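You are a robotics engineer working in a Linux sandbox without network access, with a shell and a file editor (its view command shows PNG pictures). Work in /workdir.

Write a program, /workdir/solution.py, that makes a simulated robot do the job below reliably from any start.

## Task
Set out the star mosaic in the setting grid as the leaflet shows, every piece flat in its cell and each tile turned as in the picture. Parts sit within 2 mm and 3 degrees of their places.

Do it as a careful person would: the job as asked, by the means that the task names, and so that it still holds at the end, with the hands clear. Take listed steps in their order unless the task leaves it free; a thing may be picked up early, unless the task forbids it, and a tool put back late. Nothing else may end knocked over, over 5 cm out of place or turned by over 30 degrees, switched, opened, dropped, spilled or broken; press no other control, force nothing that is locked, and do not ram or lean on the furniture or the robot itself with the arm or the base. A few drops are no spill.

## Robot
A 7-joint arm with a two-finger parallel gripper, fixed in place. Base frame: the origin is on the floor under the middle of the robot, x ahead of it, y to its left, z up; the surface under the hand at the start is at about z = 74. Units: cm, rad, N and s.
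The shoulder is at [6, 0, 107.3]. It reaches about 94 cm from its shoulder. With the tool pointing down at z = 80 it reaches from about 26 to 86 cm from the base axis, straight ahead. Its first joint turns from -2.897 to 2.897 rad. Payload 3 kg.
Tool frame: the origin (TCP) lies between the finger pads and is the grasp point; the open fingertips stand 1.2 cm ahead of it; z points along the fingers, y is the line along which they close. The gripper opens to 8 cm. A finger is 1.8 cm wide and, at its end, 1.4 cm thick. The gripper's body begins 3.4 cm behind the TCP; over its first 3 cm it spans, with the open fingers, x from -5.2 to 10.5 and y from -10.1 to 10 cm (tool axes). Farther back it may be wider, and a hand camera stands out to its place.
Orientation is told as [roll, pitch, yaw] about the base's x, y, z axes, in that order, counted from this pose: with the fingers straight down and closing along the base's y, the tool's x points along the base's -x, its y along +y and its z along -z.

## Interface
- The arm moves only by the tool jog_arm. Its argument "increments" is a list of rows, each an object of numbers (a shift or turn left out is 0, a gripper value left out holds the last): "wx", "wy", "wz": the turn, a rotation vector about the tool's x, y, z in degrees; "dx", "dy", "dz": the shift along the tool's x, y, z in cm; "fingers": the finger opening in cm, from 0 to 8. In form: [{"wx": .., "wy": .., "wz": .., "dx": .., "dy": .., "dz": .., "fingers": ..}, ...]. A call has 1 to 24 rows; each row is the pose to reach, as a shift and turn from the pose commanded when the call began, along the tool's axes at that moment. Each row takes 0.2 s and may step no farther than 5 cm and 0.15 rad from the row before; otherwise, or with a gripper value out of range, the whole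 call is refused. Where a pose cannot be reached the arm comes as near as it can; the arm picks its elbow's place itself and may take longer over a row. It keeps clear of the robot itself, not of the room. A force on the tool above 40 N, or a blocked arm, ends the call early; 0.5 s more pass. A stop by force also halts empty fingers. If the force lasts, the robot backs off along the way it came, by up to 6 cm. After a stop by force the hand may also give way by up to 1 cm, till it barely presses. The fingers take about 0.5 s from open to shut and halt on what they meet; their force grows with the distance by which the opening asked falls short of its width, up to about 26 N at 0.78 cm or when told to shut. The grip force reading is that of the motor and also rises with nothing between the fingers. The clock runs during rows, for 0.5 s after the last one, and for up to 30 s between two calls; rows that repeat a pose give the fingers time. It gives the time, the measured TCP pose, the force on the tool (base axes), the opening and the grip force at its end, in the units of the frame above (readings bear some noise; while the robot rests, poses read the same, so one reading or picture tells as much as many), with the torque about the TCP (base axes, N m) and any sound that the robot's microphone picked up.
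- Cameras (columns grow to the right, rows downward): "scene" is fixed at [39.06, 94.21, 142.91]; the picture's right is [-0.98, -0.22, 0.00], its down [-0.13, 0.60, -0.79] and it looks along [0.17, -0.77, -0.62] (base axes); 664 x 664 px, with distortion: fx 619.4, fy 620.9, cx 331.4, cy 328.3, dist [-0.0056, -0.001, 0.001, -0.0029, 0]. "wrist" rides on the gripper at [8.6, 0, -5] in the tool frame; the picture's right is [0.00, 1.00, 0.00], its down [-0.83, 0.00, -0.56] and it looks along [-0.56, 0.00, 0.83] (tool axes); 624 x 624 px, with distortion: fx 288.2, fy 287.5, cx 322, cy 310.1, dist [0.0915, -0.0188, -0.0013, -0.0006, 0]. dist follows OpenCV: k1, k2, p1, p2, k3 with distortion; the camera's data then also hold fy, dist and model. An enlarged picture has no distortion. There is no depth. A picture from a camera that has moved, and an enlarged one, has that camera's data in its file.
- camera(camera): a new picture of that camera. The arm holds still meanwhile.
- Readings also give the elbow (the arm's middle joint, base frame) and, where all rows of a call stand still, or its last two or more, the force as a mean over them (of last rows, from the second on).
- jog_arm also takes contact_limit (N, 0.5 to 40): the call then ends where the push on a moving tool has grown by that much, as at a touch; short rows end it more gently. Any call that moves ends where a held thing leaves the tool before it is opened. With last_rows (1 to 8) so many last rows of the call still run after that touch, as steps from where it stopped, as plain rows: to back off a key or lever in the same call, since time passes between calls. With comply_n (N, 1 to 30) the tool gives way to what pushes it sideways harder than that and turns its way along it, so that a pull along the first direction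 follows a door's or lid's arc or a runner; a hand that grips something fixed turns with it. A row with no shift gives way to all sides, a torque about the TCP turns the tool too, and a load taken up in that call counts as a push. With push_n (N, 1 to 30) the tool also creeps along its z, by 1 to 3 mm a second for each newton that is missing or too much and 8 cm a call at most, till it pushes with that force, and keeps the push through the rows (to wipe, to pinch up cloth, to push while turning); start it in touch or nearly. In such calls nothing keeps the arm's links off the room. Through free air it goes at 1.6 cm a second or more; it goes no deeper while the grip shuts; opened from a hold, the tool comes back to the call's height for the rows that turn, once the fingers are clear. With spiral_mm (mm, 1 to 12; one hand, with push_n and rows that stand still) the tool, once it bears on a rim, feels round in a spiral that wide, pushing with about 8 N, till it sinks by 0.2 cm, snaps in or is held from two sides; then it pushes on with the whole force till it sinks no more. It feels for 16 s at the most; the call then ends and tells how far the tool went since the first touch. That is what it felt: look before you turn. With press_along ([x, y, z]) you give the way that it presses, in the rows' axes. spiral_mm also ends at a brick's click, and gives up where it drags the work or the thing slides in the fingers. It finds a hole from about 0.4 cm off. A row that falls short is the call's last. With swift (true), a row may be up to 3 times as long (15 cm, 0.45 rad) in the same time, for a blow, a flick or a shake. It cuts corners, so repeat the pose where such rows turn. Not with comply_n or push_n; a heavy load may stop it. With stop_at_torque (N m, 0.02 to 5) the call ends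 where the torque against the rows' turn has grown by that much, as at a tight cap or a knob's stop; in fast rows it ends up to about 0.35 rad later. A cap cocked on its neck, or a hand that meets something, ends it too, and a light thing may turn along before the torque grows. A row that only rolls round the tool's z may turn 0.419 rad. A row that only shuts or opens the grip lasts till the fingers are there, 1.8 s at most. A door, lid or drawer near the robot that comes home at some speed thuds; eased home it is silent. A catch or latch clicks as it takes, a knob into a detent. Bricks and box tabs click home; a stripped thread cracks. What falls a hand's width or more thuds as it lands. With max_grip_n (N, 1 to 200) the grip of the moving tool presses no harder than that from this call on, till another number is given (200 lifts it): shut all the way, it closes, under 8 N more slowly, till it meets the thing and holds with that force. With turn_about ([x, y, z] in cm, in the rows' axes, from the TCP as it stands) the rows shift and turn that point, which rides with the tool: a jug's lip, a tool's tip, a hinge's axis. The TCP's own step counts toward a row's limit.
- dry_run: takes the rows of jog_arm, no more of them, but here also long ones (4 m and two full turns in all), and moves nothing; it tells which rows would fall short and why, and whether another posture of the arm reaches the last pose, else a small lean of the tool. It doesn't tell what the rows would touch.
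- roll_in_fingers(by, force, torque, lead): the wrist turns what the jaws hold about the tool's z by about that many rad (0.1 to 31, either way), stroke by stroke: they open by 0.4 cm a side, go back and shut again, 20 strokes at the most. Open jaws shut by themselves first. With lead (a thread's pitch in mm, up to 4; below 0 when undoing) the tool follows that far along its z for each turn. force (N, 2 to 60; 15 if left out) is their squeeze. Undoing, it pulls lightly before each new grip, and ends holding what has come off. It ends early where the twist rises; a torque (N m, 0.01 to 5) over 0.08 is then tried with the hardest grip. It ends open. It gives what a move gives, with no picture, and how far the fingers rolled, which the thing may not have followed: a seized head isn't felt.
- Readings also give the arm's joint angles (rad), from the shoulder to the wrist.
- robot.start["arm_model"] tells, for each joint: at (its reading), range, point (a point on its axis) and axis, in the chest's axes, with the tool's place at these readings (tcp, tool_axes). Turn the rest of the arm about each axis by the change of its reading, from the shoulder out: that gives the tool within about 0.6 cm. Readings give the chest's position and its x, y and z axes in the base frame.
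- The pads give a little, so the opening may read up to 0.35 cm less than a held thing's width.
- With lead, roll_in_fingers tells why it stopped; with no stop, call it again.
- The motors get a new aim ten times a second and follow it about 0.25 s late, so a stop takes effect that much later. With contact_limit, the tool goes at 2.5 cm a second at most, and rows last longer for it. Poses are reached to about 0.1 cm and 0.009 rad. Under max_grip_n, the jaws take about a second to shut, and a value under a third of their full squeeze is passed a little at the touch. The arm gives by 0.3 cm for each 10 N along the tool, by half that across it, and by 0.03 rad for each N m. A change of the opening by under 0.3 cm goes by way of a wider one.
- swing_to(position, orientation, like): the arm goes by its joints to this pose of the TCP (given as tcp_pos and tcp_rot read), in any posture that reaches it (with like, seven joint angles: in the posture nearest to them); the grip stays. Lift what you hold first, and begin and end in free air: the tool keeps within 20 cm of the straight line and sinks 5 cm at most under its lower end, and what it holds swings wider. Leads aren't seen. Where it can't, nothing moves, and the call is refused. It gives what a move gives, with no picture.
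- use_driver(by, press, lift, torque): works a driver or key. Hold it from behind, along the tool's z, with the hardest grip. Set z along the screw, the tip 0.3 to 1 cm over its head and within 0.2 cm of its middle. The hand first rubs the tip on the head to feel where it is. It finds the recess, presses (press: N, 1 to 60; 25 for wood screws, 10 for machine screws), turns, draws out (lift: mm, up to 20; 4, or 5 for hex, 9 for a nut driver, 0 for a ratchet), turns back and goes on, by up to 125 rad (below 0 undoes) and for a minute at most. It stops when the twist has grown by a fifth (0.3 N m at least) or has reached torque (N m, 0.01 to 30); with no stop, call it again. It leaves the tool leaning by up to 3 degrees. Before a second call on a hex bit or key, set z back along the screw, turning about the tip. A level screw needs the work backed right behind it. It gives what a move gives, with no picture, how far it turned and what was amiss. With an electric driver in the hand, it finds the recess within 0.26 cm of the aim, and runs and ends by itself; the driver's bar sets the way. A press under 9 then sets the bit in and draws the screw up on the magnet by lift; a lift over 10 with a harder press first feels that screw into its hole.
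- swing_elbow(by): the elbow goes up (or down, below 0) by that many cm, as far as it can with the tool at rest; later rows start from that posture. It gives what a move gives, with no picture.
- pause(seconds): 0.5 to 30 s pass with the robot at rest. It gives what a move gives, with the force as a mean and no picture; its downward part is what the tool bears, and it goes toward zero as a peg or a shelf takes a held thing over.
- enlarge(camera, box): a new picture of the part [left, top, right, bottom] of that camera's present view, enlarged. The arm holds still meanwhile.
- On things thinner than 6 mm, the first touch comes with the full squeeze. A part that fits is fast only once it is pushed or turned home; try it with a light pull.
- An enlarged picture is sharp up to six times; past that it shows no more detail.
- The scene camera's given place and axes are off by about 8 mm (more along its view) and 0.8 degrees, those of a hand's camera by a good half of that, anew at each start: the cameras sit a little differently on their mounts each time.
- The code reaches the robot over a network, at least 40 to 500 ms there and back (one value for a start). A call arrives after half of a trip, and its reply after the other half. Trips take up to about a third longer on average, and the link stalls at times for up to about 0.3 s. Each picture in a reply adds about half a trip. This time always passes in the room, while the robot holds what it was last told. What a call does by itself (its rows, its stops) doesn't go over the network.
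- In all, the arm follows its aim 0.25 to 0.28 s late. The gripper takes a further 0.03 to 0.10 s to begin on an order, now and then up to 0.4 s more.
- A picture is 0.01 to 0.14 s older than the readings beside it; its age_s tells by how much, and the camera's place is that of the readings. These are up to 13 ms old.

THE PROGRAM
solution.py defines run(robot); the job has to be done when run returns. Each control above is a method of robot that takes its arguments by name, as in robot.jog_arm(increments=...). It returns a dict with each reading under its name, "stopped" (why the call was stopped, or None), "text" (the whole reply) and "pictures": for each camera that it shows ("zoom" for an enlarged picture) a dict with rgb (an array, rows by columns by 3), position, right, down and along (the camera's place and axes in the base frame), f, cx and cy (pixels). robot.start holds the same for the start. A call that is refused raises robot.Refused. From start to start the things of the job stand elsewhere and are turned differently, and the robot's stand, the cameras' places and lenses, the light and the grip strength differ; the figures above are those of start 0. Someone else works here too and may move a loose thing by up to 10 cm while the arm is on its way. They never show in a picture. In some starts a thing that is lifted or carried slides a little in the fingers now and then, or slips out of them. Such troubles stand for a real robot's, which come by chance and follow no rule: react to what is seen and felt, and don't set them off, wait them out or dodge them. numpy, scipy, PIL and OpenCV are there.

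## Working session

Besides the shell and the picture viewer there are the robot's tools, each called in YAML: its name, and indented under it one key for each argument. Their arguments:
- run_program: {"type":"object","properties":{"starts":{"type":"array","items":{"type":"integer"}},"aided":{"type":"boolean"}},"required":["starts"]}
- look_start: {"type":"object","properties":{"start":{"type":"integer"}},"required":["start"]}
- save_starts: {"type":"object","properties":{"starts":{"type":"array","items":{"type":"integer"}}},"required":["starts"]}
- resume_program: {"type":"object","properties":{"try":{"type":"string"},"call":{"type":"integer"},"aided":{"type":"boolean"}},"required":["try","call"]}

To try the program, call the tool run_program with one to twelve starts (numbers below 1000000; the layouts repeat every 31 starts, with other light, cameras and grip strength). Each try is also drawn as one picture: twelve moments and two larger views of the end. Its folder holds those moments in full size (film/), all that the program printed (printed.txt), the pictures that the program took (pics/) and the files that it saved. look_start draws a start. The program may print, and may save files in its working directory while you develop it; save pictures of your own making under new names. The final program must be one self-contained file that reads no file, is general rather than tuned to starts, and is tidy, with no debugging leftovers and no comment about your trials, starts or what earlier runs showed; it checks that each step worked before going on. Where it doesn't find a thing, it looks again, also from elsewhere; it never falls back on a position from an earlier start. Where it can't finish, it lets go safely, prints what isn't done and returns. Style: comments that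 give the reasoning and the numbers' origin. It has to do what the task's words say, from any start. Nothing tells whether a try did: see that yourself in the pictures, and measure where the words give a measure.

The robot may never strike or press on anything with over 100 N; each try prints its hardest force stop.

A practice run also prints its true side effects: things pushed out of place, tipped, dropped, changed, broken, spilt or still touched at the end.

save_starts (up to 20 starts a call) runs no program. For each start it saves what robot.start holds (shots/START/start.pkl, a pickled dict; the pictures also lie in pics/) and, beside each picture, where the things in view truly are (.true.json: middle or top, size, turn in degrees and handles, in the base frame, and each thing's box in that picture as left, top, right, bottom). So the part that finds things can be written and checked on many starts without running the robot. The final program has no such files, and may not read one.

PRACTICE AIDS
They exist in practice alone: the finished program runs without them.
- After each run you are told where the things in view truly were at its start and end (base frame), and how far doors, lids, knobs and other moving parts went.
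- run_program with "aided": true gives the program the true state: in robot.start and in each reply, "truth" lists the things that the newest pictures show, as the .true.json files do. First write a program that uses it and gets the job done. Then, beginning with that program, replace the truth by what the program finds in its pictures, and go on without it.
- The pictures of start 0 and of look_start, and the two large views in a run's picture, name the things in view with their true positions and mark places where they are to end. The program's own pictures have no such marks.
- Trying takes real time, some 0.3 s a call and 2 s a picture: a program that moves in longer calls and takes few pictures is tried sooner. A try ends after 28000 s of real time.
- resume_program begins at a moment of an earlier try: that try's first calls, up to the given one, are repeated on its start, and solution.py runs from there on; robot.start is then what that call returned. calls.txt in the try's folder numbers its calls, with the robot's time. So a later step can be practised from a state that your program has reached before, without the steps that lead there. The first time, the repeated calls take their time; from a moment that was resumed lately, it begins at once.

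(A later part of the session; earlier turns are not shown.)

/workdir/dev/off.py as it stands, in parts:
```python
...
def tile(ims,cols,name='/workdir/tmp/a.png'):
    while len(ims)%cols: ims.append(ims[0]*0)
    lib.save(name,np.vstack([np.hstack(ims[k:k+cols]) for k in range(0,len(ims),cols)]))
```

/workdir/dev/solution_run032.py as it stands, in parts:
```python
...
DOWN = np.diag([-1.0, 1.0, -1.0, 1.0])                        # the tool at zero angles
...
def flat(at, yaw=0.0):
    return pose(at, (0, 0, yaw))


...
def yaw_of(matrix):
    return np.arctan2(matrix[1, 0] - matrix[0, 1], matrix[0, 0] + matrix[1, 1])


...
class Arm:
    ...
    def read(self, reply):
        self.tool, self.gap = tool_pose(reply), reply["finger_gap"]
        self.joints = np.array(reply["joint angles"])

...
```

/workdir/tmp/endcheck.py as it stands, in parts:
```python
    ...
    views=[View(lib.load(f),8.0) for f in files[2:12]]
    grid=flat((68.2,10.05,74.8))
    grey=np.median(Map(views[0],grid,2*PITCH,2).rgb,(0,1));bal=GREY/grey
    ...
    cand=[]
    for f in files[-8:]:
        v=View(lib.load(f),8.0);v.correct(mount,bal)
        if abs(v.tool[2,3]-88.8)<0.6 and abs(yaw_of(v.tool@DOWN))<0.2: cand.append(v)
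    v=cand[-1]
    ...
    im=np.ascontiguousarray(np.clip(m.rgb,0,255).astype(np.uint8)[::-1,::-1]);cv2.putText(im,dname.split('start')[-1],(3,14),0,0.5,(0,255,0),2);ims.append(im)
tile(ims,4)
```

run_program:
  starts: [198,199,200,201,202,203,204,205]

```text
start 198: the program ran to its end; ended at 895 s after 495 calls; force stops 0; side effects: none; picture: runs/034_start198/film.png
truly, at the start (base frame, cm): sun mosaic tile middle [46.9, 28.6, 74.5], turned 3.0 degrees; point mosaic tile middle [47.3, -18.8, 74.5], turned 95.0 degrees; point mosaic tile middle [65.7, 30.7, 74.5], turned 89.0 degrees; diamond mosaic tile middle [82.9, 39.1, 74.5], turned -83.0 degrees; border strip middle [60.4, 52.4, 74.5], turned 6.0 degrees; sun mosaic tile middle [65.7, -7.9, 74.5], turned 7.0 degrees; point mosaic tile middle [57.1, 41.6, 74.5], turned 103.0 degrees; point mosaic tile middle [56.6, -9.1, 74.5], turned 157.0 degrees; diamond mosaic tile middle [46.6, 19.3, 74.5], turned 29.0 degrees; border strip middle [75.1, 46.5, 74.5], turned 1.0 degrees; sun mosaic tile middle [79.8, 31.9, 74.5], turned 93.0 degrees; point mosaic tile middle [80.8, -8.3, 74.5], turned -149.0 degrees; point mosaic tile middle [57.1, -19.4, 74.5], turned 104.0 degrees; diamond mosaic tile middle [73.1, -10.5, 74.5], turned -87.0 degrees; border strip middle [66.2, -26.7, 74.5], turned -7.0 degrees; sun mosaic tile middle [83.2, -20.8, 74.5], turned 104.0 degrees
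truly, at the end (base frame, cm): sun mosaic tile middle [70.8, 12.6, 75.3], turned 0.0 degrees; point mosaic tile middle [60.4, 12.6, 75.3], turned -180.0 degrees; point mosaic tile middle [70.8, 17.8, 75.3], turned 90.0 degrees; diamond mosaic tile middle [76.0, 2.2, 75.3], turned -89.0 degrees; border strip middle [68.2, 21.5, 75.3], turned 0.0 degrees; sun mosaic tile middle [65.6, 12.6, 75.3], turned 90.0 degrees; point mosaic tile middle [65.6, 2.2, 75.3], turned -90.0 degrees; point mosaic tile middle [60.4, 7.4, 75.3], turned 90.0 degrees; diamond mosaic tile middle [60.4, 17.8, 75.3], turned 0.0 degrees; border strip middle [68.2, -1.5, 75.3], turned 0.0 degrees; sun mosaic tile middle [70.8, 7.4, 75.3], turned -90.0 degrees; point mosaic tile middle [76.0, 7.4, 75.3], turned 0.0 degrees; point mosaic tile middle [70.8, 2.2, 75.3], turned -180.0 degrees; diamond mosaic tile middle [60.4, 2.2, 75.3], turned -90.0 degrees; border strip middle [56.7, 10.0, 75.3], turned 90.0 degrees; sun mosaic tile middle [65.6, 7.4, 75.3], turned 180.0 degrees
step 5, diamond 4: the piece is not felt where it was seen
The mosaic is set out.

start 199: the program ran to its end; ended at 867 s after 491 calls; force stops 0; side effects: none; picture: runs/034_start199/film.png
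truly, at the start (base frame, cm): sun mosaic tile middle [52.8, 38.6, 74.5], turned -30.0 degrees; point mosaic tile middle [47.7, -16.5, 74.5], turned 55.0 degrees; point mosaic tile middle [65.3, 29.0, 74.5], turned 90.0 degrees; diamond mosaic tile middle [81.0, 41.6, 74.5], turned -75.0 degrees; border strip middle [63.7, 55.5, 74.5], turned 7.0 degrees; sun mosaic tile middle [64.5, -9.8, 74.5], turned -7.0 degrees; point mosaic tile middle [63.8, 38.0, 74.5], turned 78.0 degrees; point mosaic tile middle [54.3, -7.4, 74.5], turned 170.0 degrees; diamond mosaic tile middle [58.5, 27.9, 74.5], turned -5.0 degrees; border strip middle [56.6, 48.1, 74.5], turned 7.0 degrees; sun mosaic tile middle [80.5, 29.2, 74.5], turned 103.0 degrees; point mosaic tile middle [79.9, -11.8, 74.5], turned -180.0 degrees; point mosaic tile middle [64.6, -17.7, 74.5], turned 122.0 degrees; diamond mosaic tile middle [72.6, -10.8, 74.5], turned -94.0 degrees; border strip middle [71.9, -25.8, 74.5], turned -3.0 degrees; sun mosaic tile middle [85.2, -20.2, 74.5], turned 98.0 degrees
truly, at the end (base frame, cm): sun mosaic tile middle [65.6, 12.6, 75.3], turned 90.0 degrees; point mosaic tile middle [76.0, 7.4, 75.3], turned 0.0 degrees; point mosaic tile middle [65.6, 17.8, 75.3], turned 0.0 degrees; diamond mosaic tile middle [76.0, 2.2, 75.3], turned -90.0 degrees; border strip middle [68.2, -1.5, 75.3], turned 0.0 degrees; sun mosaic tile middle [70.8, 12.6, 75.3], turned 0.0 degrees; point mosaic tile middle [70.8, 17.8, 75.3], turned 90.0 degrees; point mosaic tile middle [60.4, 7.4, 75.3], turned 90.0 degrees; diamond mosaic tile middle [60.4, 2.2, 75.3], turned 0.0 degrees; border strip middle [68.2, 21.5, 75.3], turned 0.0 degrees; sun mosaic tile middle [65.6, 7.4, 75.3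], turned 180.0 degrees; point mosaic tile middle [76.0, 12.6, 75.3], turned -90.0 degrees; point mosaic tile middle [70.8, 2.2, 75.3], turned -180.0 degrees; diamond mosaic tile middle [76.0, 17.8, 75.3], turned -90.0 degrees; border strip middle [79.7, 10.0, 75.3], turned 90.0 degrees; sun mosaic tile middle [70.8, 7.4, 75.3], turned -90.0 degrees
The mosaic is set out.

start 200: the program ran to its end; ended at 1614 s after 702 calls; force stops 0; side effects: none; picture: runs/034_start200/film.png
truly, at the start (base frame, cm): sun mosaic tile middle [45.3, 29.4, 74.5], turned -36.0 degrees; point mosaic tile middle [48.1, -5.2, 74.5], turned 93.0 degrees; point mosaic tile middle [65.9, 31.0, 74.5], turned 58.0 degrees; diamond mosaic tile middle [82.9, 39.7, 74.5], turned -119.0 degrees; border strip middle [58.0, 52.9, 74.5], turned 1.0 degrees; sun mosaic tile middle [64.5, -9.4, 74.5], turned 9.0 degrees; point mosaic tile middle [62.2, 38.3, 74.5], turned 88.0 degrees; point mosaic tile middle [56.7, -14.8, 74.5], turned -172.0 degrees; diamond mosaic tile middle [53.9, 33.9, 74.5], turned 0.0 degrees; border strip middle [70.4, 46.0, 74.5], turned 3.0 degrees; sun mosaic tile middle [81.0, 30.3, 74.5], turned 115.0 degrees; point mosaic tile middle [80.7, -11.7, 74.5], turned 179.0 degrees; point mosaic tile middle [64.8, -19.2, 74.5], turned 79.0 degrees; diamond mosaic tile middle [73.3, -9.6, 74.5], turned -87.0 degrees; border strip middle [68.9, -27.0, 74.5], turned -5.0 degrees; sun mosaic tile middle [92.4, -14.1, 74.5], turned 64.0 degrees
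truly, at the end (base frame, cm): sun mosaic tile middle [65.6, 12.6, 75.3], turned 90.0 degrees; point mosaic tile middle [60.4, 12.6, 75.3], turned -180.0 degrees; point mosaic tile middle [65.6, 17.8, 75.3], turned 0.0 degrees; diamond mosaic tile middle [76.0, 2.2, 75.3], turned -180.0 degrees; border strip middle [68.2, 21.5, 75.3], turned 0.0 degrees; sun mosaic tile middle [70.8, 12.6, 75.3], turned 0.0 degrees; point mosaic tile middle [60.4, 7.4, 75.3], turned 90.0 degrees; point mosaic tile middle [76.0, 12.6, 75.3], turned -90.0 degrees; diamond mosaic tile middle [60.4, 17.8, 75.3], turned 0.0 degrees; border strip middle [56.7, 10.0, 75.3], turned 90.0 degrees; sun mosaic tile middle [65.6, 7.4, 75.3], turned -180.0 degrees; point mosaic tile middle [65.6, 2.2, 75.3], turned -90.0 degrees; point mosaic tile middle [76.0, 7.4, 75.3], turned 0.0 degrees; diamond mosaic tile middle [76.0, 17.8, 75.3], turned -90.0 degrees; border strip middle [79.7, 10.0, 75.3], turned 90.0 degrees; sun mosaic tile middle [70.8, 7.4, 75.3], turned -90.0 degrees
step 2, sun 4: no loose sun is known
step 2, sun 4: the piece is not seen at its cell
step 2, sun 4: the piece is not seen at its cell
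step 3, point 1: stopped in row 16: the held thing left the tool; the commanded pose is now the measured one
step 3, point 1: the piece is not seen at its cell
The mosaic is set out.

start 201: the program ran to its end; ended at 965 s after 470 calls; force stops 0; side effects: none; picture: runs/034_start201/film.png
truly, at the start (base frame, cm): sun mosaic tile middle [50.7, 39.2, 74.5], turned -29.0 degrees; point mosaic tile middle [53.2, -21.4, 74.5], turned 106.0 degrees; point mosaic tile middle [63.7, 30.3, 74.5], turned 93.0 degrees; diamond mosaic tile middle [81.2, 38.1, 74.5], turned -72.0 degrees; border strip middle [66.4, 52.2, 74.5], turned -12.0 degrees; sun mosaic tile middle [64.0, -10.9, 74.5], turned -15.0 degrees; point mosaic tile middle [64.8, 38.6, 74.5], turned 91.0 degrees; point mosaic tile middle [46.8, -2.8, 74.5], turned -159.0 degrees; diamond mosaic tile middle [55.4, 30.9, 74.5], turned -19.0 degrees; border strip middle [69.5, 44.2, 74.5], turned -1.0 degrees; sun mosaic tile middle [80.3, 28.0, 74.5], turned 88.0 degrees; point mosaic tile middle [83.3, -8.2, 74.5], turned 154.0 degrees; point mosaic tile middle [64.1, -18.4, 74.5], turned 96.0 degrees; diamond mosaic tile middle [75.2, -8.1, 74.5], turned -102.0 degrees; border strip middle [71.5, -26.1, 74.5], turned -10.0 degrees; sun mosaic tile middle [83.5, -16.0, 74.5], turned 84.0 degrees
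truly, at the end (base frame, cm): sun mosaic tile middle [65.6, 12.6, 75.3], turned 89.0 degrees; point mosaic tile middle [70.8, 17.8, 75.3], turned 90.0 degrees; point mosaic tile middle [65.6, 17.8, 75.3], turned 0.0 degrees; diamond mosaic tile middle [76.0, 2.2, 75.3], turned -90.0 degrees; border strip middle [68.2, -1.5, 75.3], turned 0.0 degrees; sun mosaic tile middle [70.8, 12.6, 75.3], turned 0.0 degrees; point mosaic tile middle [60.4, 7.4, 75.3], turned 90.0 degrees; point mosaic tile middle [70.8, 2.2, 75.3], turned 180.0 degrees; diamond mosaic tile middle [60.4, 2.2, 75.3], turned -90.0 degrees; border strip middle [68.2, 21.5, 75.3], turned 0.0 degrees; sun mosaic tile middle [65.6, 7.4, 75.3], turned 180.0 degrees; point mosaic tile middle [60.4, 12.6, 75.3], turned -180.0 degrees; point mosaic tile middle [76.0, 7.4, 75.3], turned 0.0 degrees; diamond mosaic tile middle [76.0, 17.8, 75.3], turned -90.0 degrees; border strip middle [79.7, 10.0, 75.3], turned 90.0 degrees; sun mosaic tile middle [70.8, 7.4, 75.3], turned -90.0 degrees
The mosaic is set out.

start 202: the program ran to its end; ended at 890 s after 496 calls; force stops 0; side effects: none; picture: runs/034_start202/film.png
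truly, at the start (base frame, cm): sun mosaic tile middle [48.8, 34.9, 74.5], turned 32.0 degrees; point mosaic tile middle [48.1, -5.4, 74.5], turned 86.0 degrees; point mosaic tile middle [65.2, 31.4, 74.5], turned 81.0 degrees; diamond mosaic tile middle [82.0, 37.5, 74.5], turned -80.0 degrees; border strip middle [66.4, 51.3, 74.5], turned -10.0 degrees; sun mosaic tile middle [64.0, -8.9, 74.5], turned -7.0 degrees; point mosaic tile middle [65.7, 39.0, 74.5], turned 96.0 degrees; point mosaic tile middle [55.4, -8.5, 74.5], turned 178.0 degrees; diamond mosaic tile middle [46.8, 25.6, 74.5], turned -10.0 degrees; border strip middle [68.2, 45.2, 74.5], turned 0.0 degrees; sun mosaic tile middle [83.2, 28.5, 74.5], turned 84.0 degrees; point mosaic tile middle [83.5, -11.8, 74.5], turned 179.0 degrees; point mosaic tile middle [62.8, -18.6, 74.5], turned 103.0 degrees; diamond mosaic tile middle [76.1, -9.1, 74.5], turned -99.0 degrees; border strip middle [65.3, -25.2, 74.5], turned -7.0 degrees; sun mosaic tile middle [91.1, -17.7, 74.5], turned 113.0 degrees
truly, at the end (base frame, cm): sun mosaic tile middle [70.8, 12.6, 75.3], turned 0.0 degrees; point mosaic tile middle [70.8, 2.2, 75.3], turned -180.0 degrees; point mosaic tile middle [65.6, 17.8, 75.3], turned 0.0 degrees; diamond mosaic tile middle [76.0, 2.2, 75.3], turned -90.0 degrees; border strip middle [68.2, -1.5, 75.3], turned 0.0 degrees; sun mosaic tile middle [65.6, 12.6, 75.3], turned 90.0 degrees; point mosaic tile middle [70.8, 17.8, 75.3], turned 90.0 degrees; point mosaic tile middle [60.4, 7.4, 75.3], turned 90.0 degrees; diamond mosaic tile middle [60.4, 17.8, 75.3], turned 0.0 degrees; border strip middle [68.2, 21.5, 75.3], turned 0.0 degrees; sun mosaic tile middle [70.8, 7.4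, 75.3], turned -90.0 degrees; point mosaic tile middle [65.6, 2.2, 75.3], turned -89.0 degrees; point mosaic tile middle [76.0, 7.4, 75.3], turned 0.0 degrees; diamond mosaic tile middle [76.0, 17.8, 75.3], turned -90.0 degrees; border strip middle [56.7, 10.0, 75.3], turned 90.0 degrees; sun mosaic tile middle [65.6, 7.4, 75.3], turned -180.0 degrees
step 4, point 2: stopped in row 15: the held thing left the tool; the commanded pose is now the measured one
step 4, point 2: the piece is not seen at its cell
The mosaic is set out.

start 203: the program ran to its end; ended at 893 s after 504 calls; force stops 0; side effects: none; picture: runs/034_start203/film.png
truly, at the start (base frame, cm): sun mosaic tile middle [42.6, 33.4, 74.5], turned -1.0 degrees; point mosaic tile middle [46.9, -9.6, 74.5], turned 72.0 degrees; point mosaic tile middle [64.7, 29.2, 74.5], turned 73.0 degrees; diamond mosaic tile middle [83.3, 39.7, 74.5], turned -74.0 degrees; border strip middle [59.1, 51.0, 74.5], turned -6.0 degrees; sun mosaic tile middle [66.1, -9.9, 74.5], turned 10.0 degrees; point mosaic tile middle [64.0, 37.6, 74.5], turned 95.0 degrees; point mosaic tile middle [54.7, -12.8, 74.5], turned 178.0 degrees; diamond mosaic tile middle [50.1, 24.9, 74.5], turned -24.0 degrees; border strip middle [65.5, 44.7, 74.5], turned -6.0 degrees; sun mosaic tile middle [80.2, 32.1, 74.5], turned 96.0 degrees; point mosaic tile middle [80.1, -9.2, 74.5], turned -173.0 degrees; point mosaic tile middle [63.2, -19.4, 74.5], turned 78.0 degrees; diamond mosaic tile middle [73.1, -9.1, 74.5], turned -89.0 degrees; border strip middle [66.8, -25.9, 74.5], turned -3.0 degrees; sun mosaic tile middle [85.6, -20.0, 74.5], turned 75.0 degrees
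truly, at the end (base frame, cm): sun mosaic tile middle [70.8, 12.6, 75.3], turned 0.0 degrees; point mosaic tile middle [70.8, 17.8, 75.3], turned 90.0 degrees; point mosaic tile middle [65.6, 17.8, 75.3], turned 0.0 degrees; diamond mosaic tile middle [76.0, 2.2, 75.3], turned -90.0 degrees; border strip middle [56.7, 10.0, 75.3], turned -90.0 degrees; sun mosaic tile middle [65.6, 12.6, 75.3], turned 90.0 degrees; point mosaic tile middle [60.4, 7.4, 75.3], turned 90.0 degrees; point mosaic tile middle [76.0, 12.6, 75.3], turned -90.0 degrees; diamond mosaic tile middle [60.4, 17.8, 75.3], turned 0.0 degrees; border strip middle [68.2, 21.5, 75.3], turned 0.0 degrees; sun mosaic tile middle [65.6, 7.4, 75.3], turned -180.0 degrees; point mosaic tile middle [60.4, 12.6, 75.3], turned 180.0 degrees; point mosaic tile middle [76.0, 7.4, 75.3], turned 0.0 degrees; diamond mosaic tile middle [76.0, 17.8, 75.3], turned -90.0 degrees; border strip middle [79.7, 10.0, 75.3], turned 90.0 degrees; sun mosaic tile middle [70.8, 7.4, 75.3], turned -90.0 degrees
The mosaic is set out.

start 204: the program ran to its end; ended at 892 s after 475 calls; force stops 0; side effects: none; picture: runs/034_start204/film.png
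truly, at the start (base frame, cm): sun mosaic tile middle [44.5, 27.0, 74.5], turned -8.0 degrees; point mosaic tile middle [47.5, -6.2, 74.5], turned 90.0 degrees; point mosaic tile middle [63.9, 31.9, 74.5], turned 87.0 degrees; diamond mosaic tile middle [81.3, 38.1, 74.5], turned -77.0 degrees; border strip middle [58.2, 50.6, 74.5], turned -4.0 degrees; sun mosaic tile middle [64.3, -11.3, 74.5], turned 1.0 degrees; point mosaic tile middle [64.7, 38.4, 74.5], turned 89.0 degrees; point mosaic tile middle [44.1, 1.7, 74.5], turned 167.0 degrees; diamond mosaic tile middle [51.8, 31.0, 74.5], turned 18.0 degrees; border strip middle [76.5, 44.7, 74.5], turned 8.0 degrees; sun mosaic tile middle [80.3, 29.9, 74.5], turned 85.0 degrees; point mosaic tile middle [80.9, -11.1, 74.5], turned -180.0 degrees; point mosaic tile middle [53.6, -16.6, 74.5], turned 58.0 degrees; diamond mosaic tile middle [72.7, -10.7, 74.5], turned -78.0 degrees; border strip middle [65.8, -25.8, 74.5], turned -11.0 degrees; sun mosaic tile middle [85.6, -20.2, 74.5], turned 117.0 degrees
truly, at the end (base frame, cm): sun mosaic tile middle [70.8, 12.6, 75.3], turned 0.0 degrees; point mosaic tile middle [70.8, 2.2, 75.3], turned -180.0 degrees; point mosaic tile middle [70.8, 17.8, 75.3], turned 89.0 degrees; diamond mosaic tile middle [76.0, 2.2, 75.3], turned -89.0 degrees; border strip middle [68.2, 21.5, 75.3], turned 0.0 degrees; sun mosaic tile middle [65.6, 12.6, 75.3], turned 90.0 degrees; point mosaic tile middle [60.4, 12.6, 75.3], turned 180.0 degrees; point mosaic tile middle [60.4, 7.4, 75.3], turned 90.0 degrees; diamond mosaic tile middle [60.4, 17.8, 75.3], turned 0.0 degrees; border strip middle [68.2, -1.5, 75.3], turned 0.0 degrees; sun mosaic tile middle [70.8, 7.4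, 75.3], turned -90.0 degrees; point mosaic tile middle [65.6, 2.2, 75.3], turned -90.0 degrees; point mosaic tile middle [76.0, 7.4, 75.3], turned 0.0 degrees; diamond mosaic tile middle [60.4, 2.2, 75.3], turned -90.0 degrees; border strip middle [79.7, 10.0, 75.3], turned 90.0 degrees; sun mosaic tile middle [65.6, 7.4, 75.3], turned 180.0 degrees
The mosaic is set out.

start 205: the program ran to its end; ended at 879 s after 501 calls; force stops 0; side effects: none; picture: runs/034_start205/film.png
truly, at the start (base frame, cm): sun mosaic tile middle [54.3, 37.7, 74.5], turned 18.0 degrees; point mosaic tile middle [55.1, -17.6, 74.5], turned 66.0 degrees; point mosaic tile middle [64.7, 30.1, 74.5], turned 48.0 degrees; diamond mosaic tile middle [83.9, 38.8, 74.5], turned -107.0 degrees; border strip middle [69.7, 54.5, 74.5], turned 6.0 degrees; sun mosaic tile middle [63.6, -10.8, 74.5], turned -3.0 degrees; point mosaic tile middle [62.8, 41.2, 74.5], turned 74.0 degrees; point mosaic tile middle [44.9, 0.6, 74.5], turned 161.0 degrees; diamond mosaic tile middle [54.9, 27.9, 74.5], turned 6.0 degrees; border strip middle [62.0, 48.3, 74.5], turned 2.0 degrees; sun mosaic tile middle [80.5, 28.5, 74.5], turned 84.0 degrees; point mosaic tile middle [81.6, -10.8, 74.5], turned 168.0 degrees; point mosaic tile middle [65.1, -19.0, 74.5], turned 86.0 degrees; diamond mosaic tile middle [71.6, -10.1, 74.5], turned -71.0 degrees; border strip middle [62.2, -26.4, 74.5], turned -5.0 degrees; sun mosaic tile middle [84.7, -20.3, 74.5], turned 101.0 degrees
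truly, at the end (base frame, cm): sun mosaic tile middle [65.6, 12.6, 75.3], turned 89.0 degrees; point mosaic tile middle [70.8, 2.2, 75.3], turned -180.0 degrees; point mosaic tile middle [76.0, 12.6, 75.3], turned -90.0 degrees; diamond mosaic tile middle [76.0, 2.2, 75.3], turned -90.0 degrees; border strip middle [68.2, -1.5, 75.3], turned 0.0 degrees; sun mosaic tile middle [70.8, 12.6, 75.3], turned 0.0 degrees; point mosaic tile middle [70.8, 17.8, 75.3], turned 90.0 degrees; point mosaic tile middle [60.4, 7.4, 75.3], turned 90.0 degrees; diamond mosaic tile middle [60.4, 17.8, 75.3], turned 0.0 degrees; border strip middle [68.2, 21.5, 75.3], turned 0.0 degrees; sun mosaic tile middle [65.6, 7.4, 75.3], turned -180.0 degrees; point mosaic tile middle [60.4, 12.6, 75.3], turned 180.0 degrees; point mosaic tile middle [76.0, 7.4, 75.3], turned 0.0 degrees; diamond mosaic tile middle [76.0, 17.8, 75.3], turned -90.0 degrees; border strip middle [79.7, 10.0, 75.3], turned 90.0 degrees; sun mosaic tile middle [70.8, 7.4, 75.3], turned -89.0 degrees
The mosaic is set out.
```

View /workdir/runs/033_start189/film.png

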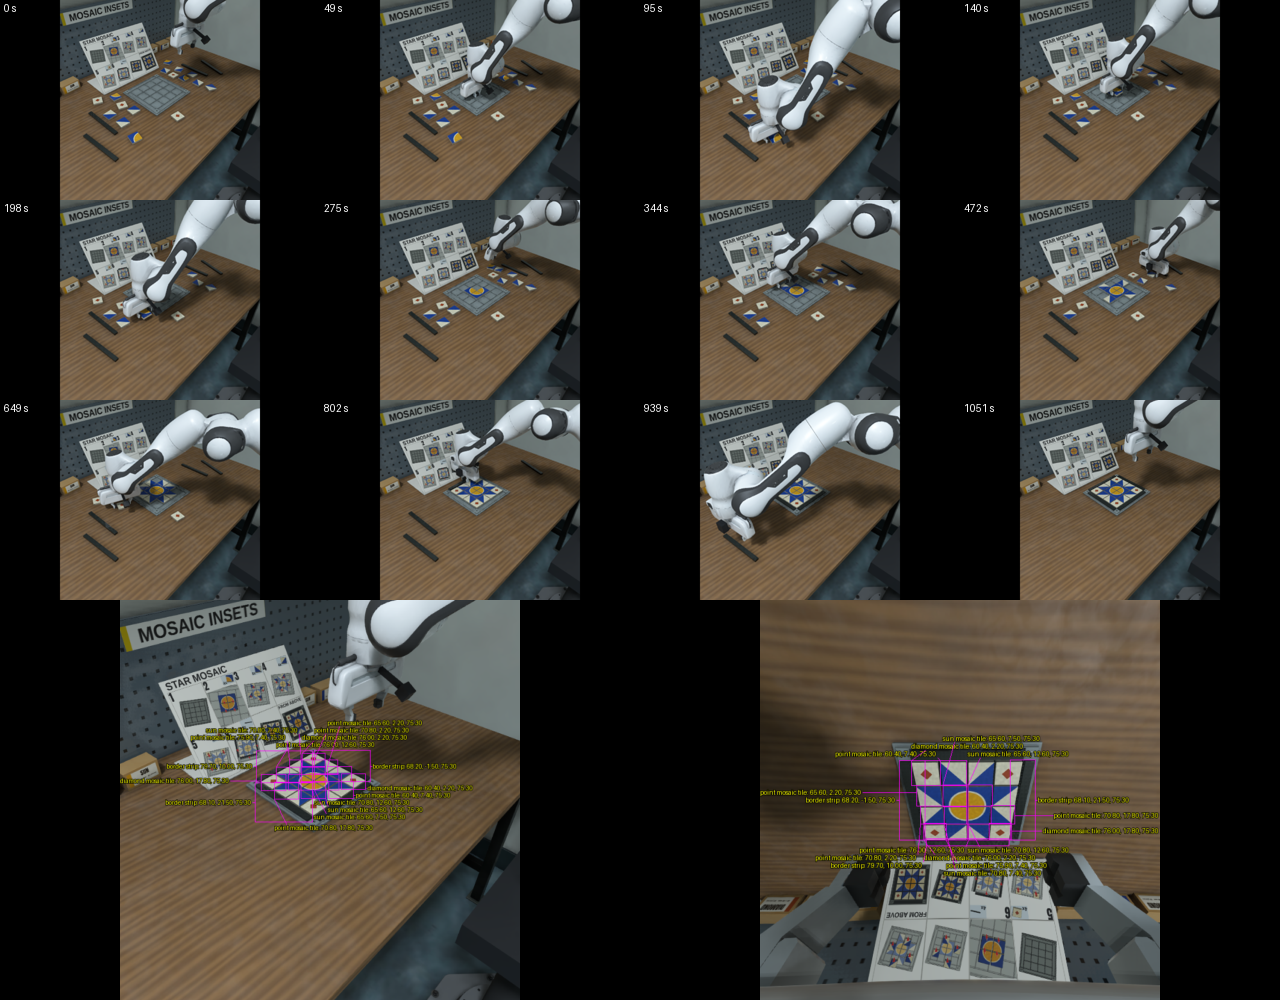

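```bash
cd /workdir && python - <<'E'
s=open('tmp/endcheck.py').read()
s=s.replace("grid=flat((68.2,10.05,74.8))","grid=flat((55.3,-41.2,74.8),-np.pi/4) if dname.endswith('195') else flat((68.2,10.05,74.8))")
s=s.replace("abs(yaw_of(v.tool@DOWN))<0.2","abs(yaw_of(v.tool@DOWN)-yaw_of(g))<0.2").replace("14,12)","14,9)").replace("tile(ims,4)","tile(ims,5)").replace("files[-8:]","files[-14:]")
open('tmp/endcheck.py','w').write(s)
E
python tmp/endcheck.py '03[34]'; cat runs/03[234]_*/printed.txt | sed 's/^step [^:]*: //; s/in row [0-9]*//' | sort | uniq -c; grep -l 'left the tool' runs/03[234]_*/printed.txt | wc -l
```

```text
tart186 [68.17 10.01 74.80] yaw 0.1 tilt 0.0,0.0 tiles max 1.2 mm 0.7 deg minscore 0.71 | strips 0.4/0.2/0.81 0.9/0.3/0.81 0.6/0.1/0.94 1.2/0.0/0.95
tart187 [68.21 9.97 74.80] yaw 0.0 tilt 0.0,0.0 tiles max 1.1 mm 0.8 deg minscore 0.95 | strips 0.5/0.0/0.80 0.9/0.2/0.74 0.7/0.3/0.72 0.9/0.1/0.76
tart188 [68.23 9.96 74.80] yaw 0.0 tilt 0.0,0.0 tiles max 1.4 mm 0.7 deg minscore 0.93 | strips 0.5/0.1/0.80 0.9/0.3/0.87 0.8/0.1/0.77 1.1/0.0/0.98
tart189 [68.20 9.98 74.80] yaw 0.0 tilt 0.0,0.0 tiles max 0.9 mm 1.7 deg minscore 0.65 | strips 0.5/0.2/0.79 0.9/0.3/0.77 0.4/0.6/0.92 1.6/0.0/0.96
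tart190 [68.20 9.99 74.80] yaw 0.0 tilt 0.0,0.0 tiles max 1.0 mm 0.6 deg minscore 0.99 | strips 0.1/0.1/0.81 1.5/0.0/1.00 1.2/0.0/0.92 1.1/0.0/0.98
tart191 [68.16 10.09 74.80] yaw 0.0 tilt 0.0,0.0 tiles max 0.9 mm 0.8 deg minscore 0.88 | strips 0.2/0.2/0.80 0.8/0.2/0.95 1.2/0.0/0.83 1.1/0.2/0.83
tart192 [68.18 10.01 74.80] yaw 0.0 tilt 0.0,0.0 tiles max 0.8 mm 0.6 deg minscore 0.94 | strips 1.1/0.1/0.80 1.0/0.0/0.89 1.2/0.2/0.81 1.2/0.0/0.98
tart193 [68.26 10.01 74.80] yaw 0.0 tilt 0.0,0.0 tiles max 0.8 mm 0.6 deg minscore 0.95 | strips 0.8/0.0/0.81 0.7/0.2/0.76 0.7/0.3/0.80 1.1/0.3/0.86
tart194 [68.21 10.07 74.80] yaw 0.0 tilt 0.0,0.0 tiles max 1.0 mm 0.9 deg minscore 0.93 | strips 1.1/0.1/0.80 1.4/0.0/0.98 0.8/0.1/0.83 0.9/0.1/0.84
tart195 [55.24 -41.21 74.80] yaw -45.0 tilt 0.0,0.0 tiles max 1.4 mm 0.6 deg minscore 0.97 | strips 0.7/0.1/0.80 1.2/0.3/0.87 0.7/0.0/0.86 1.2/0.1/1.00
tart196 [68.16 9.99 74.80] yaw 0.0 tilt 0.0,0.0 tiles max 1.0 mm 2.0 deg minscore 0.90 | strips 0.5/0.1/0.80 0.2/0.1/0.80 0.7/0.0/0.71 0.8/0.3/0.94
tart197 [68.13 10.05 74.80] yaw 0.0 tilt 0.0,0.0 tiles max 1.0 mm 0.8 deg minscore 0.86 | strips 0.5/0.1/0.64 0.7/0.2/0.94 0.6/0.5/0.65 1.3/0.1/0.91
tart198 [68.21 9.97 74.80] yaw 0.0 tilt 0.0,0.0 tiles max 0.8 mm 1.2 deg minscore 0.93 | strips 1.0/0.0/0.80 1.4/0.1/0.91 0.8/0.1/0.77 1.2/0.3/0.92
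tart199 [68.29 10.00 74.80] yaw 0.0 tilt 0.0,0.0 tiles max 1.5 mm 0.8 deg minscore 0.94 | strips 0.1/0.2/0.80 1.3/0.1/0.95 0.8/0.1/0.93 1.1/0.2/0.93
tart200 [68.27 9.97 74.80] yaw 0.0 tilt 0.0,0.0 tiles max 1.3 mm 0.9 deg minscore 0.75 | strips 1.0/0.2/0.81 1.2/0.1/0.74 1.1/0.0/0.80 1.9/0.2/0.98
tart201 [68.19 9.95 74.80] yaw 0.0 tilt 0.0,0.0 tiles max 1.6 mm 0.8 deg minscore 0.97 | strips 0.8/0.2/0.76 1.4/0.1/0.98 0.7/0.7/0.86 1.0/0.2/1.00
tart202 [68.21 9.95 74.80] yaw -0.0 tilt 0.0,0.0 tiles max 1.0 mm 1.0 deg minscore 0.98 | strips 0.6/0.2/0.80 1.3/0.3/0.93 0.6/0.3/0.92 1.5/0.1/1.00
tart203 [68.16 9.96 74.80] yaw 0.0 tilt 0.0,0.0 tiles max 0.9 mm 1.1 deg minscore 0.69 | strips 0.5/0.2/0.79 1.3/0.3/0.98 0.5/0.0/0.99 1.1/0.2/0.90
tart204 [68.26 9.98 74.80] yaw 0.0 tilt 0.0,0.0 tiles max 1.1 mm 1.0 deg minscore 0.05 | strips 0.4/0.0/0.79 0.5/0.4/0.76 0.4/0.0/0.70 0.8/0.0/0.74
tart205 [68.14 9.98 74.80] yaw -0.0 tilt 0.0,0.0 tiles max 1.8 mm 0.9 deg minscore 0.74 | strips 0.5/0.1/0.81 0.8/0.1/0.81 1.0/0.1/0.84 0.8/0.4/0.89
     31 The mosaic is set out.
      3 a finger met something beside the piece
      2 no loose strip is known
      1 no loose sun is known
      1 stopped : the force on the tool passed its limit at 40 N (the readings are from after the stop); the commanded pose is now the measured one
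     16 stopped : the held thing left the tool; the commanded pose is now the measured one
      4 the fingers did not close on the piece's width
      2 the piece is not felt where it was seen
      7 the piece is not seen at its cell
9
```

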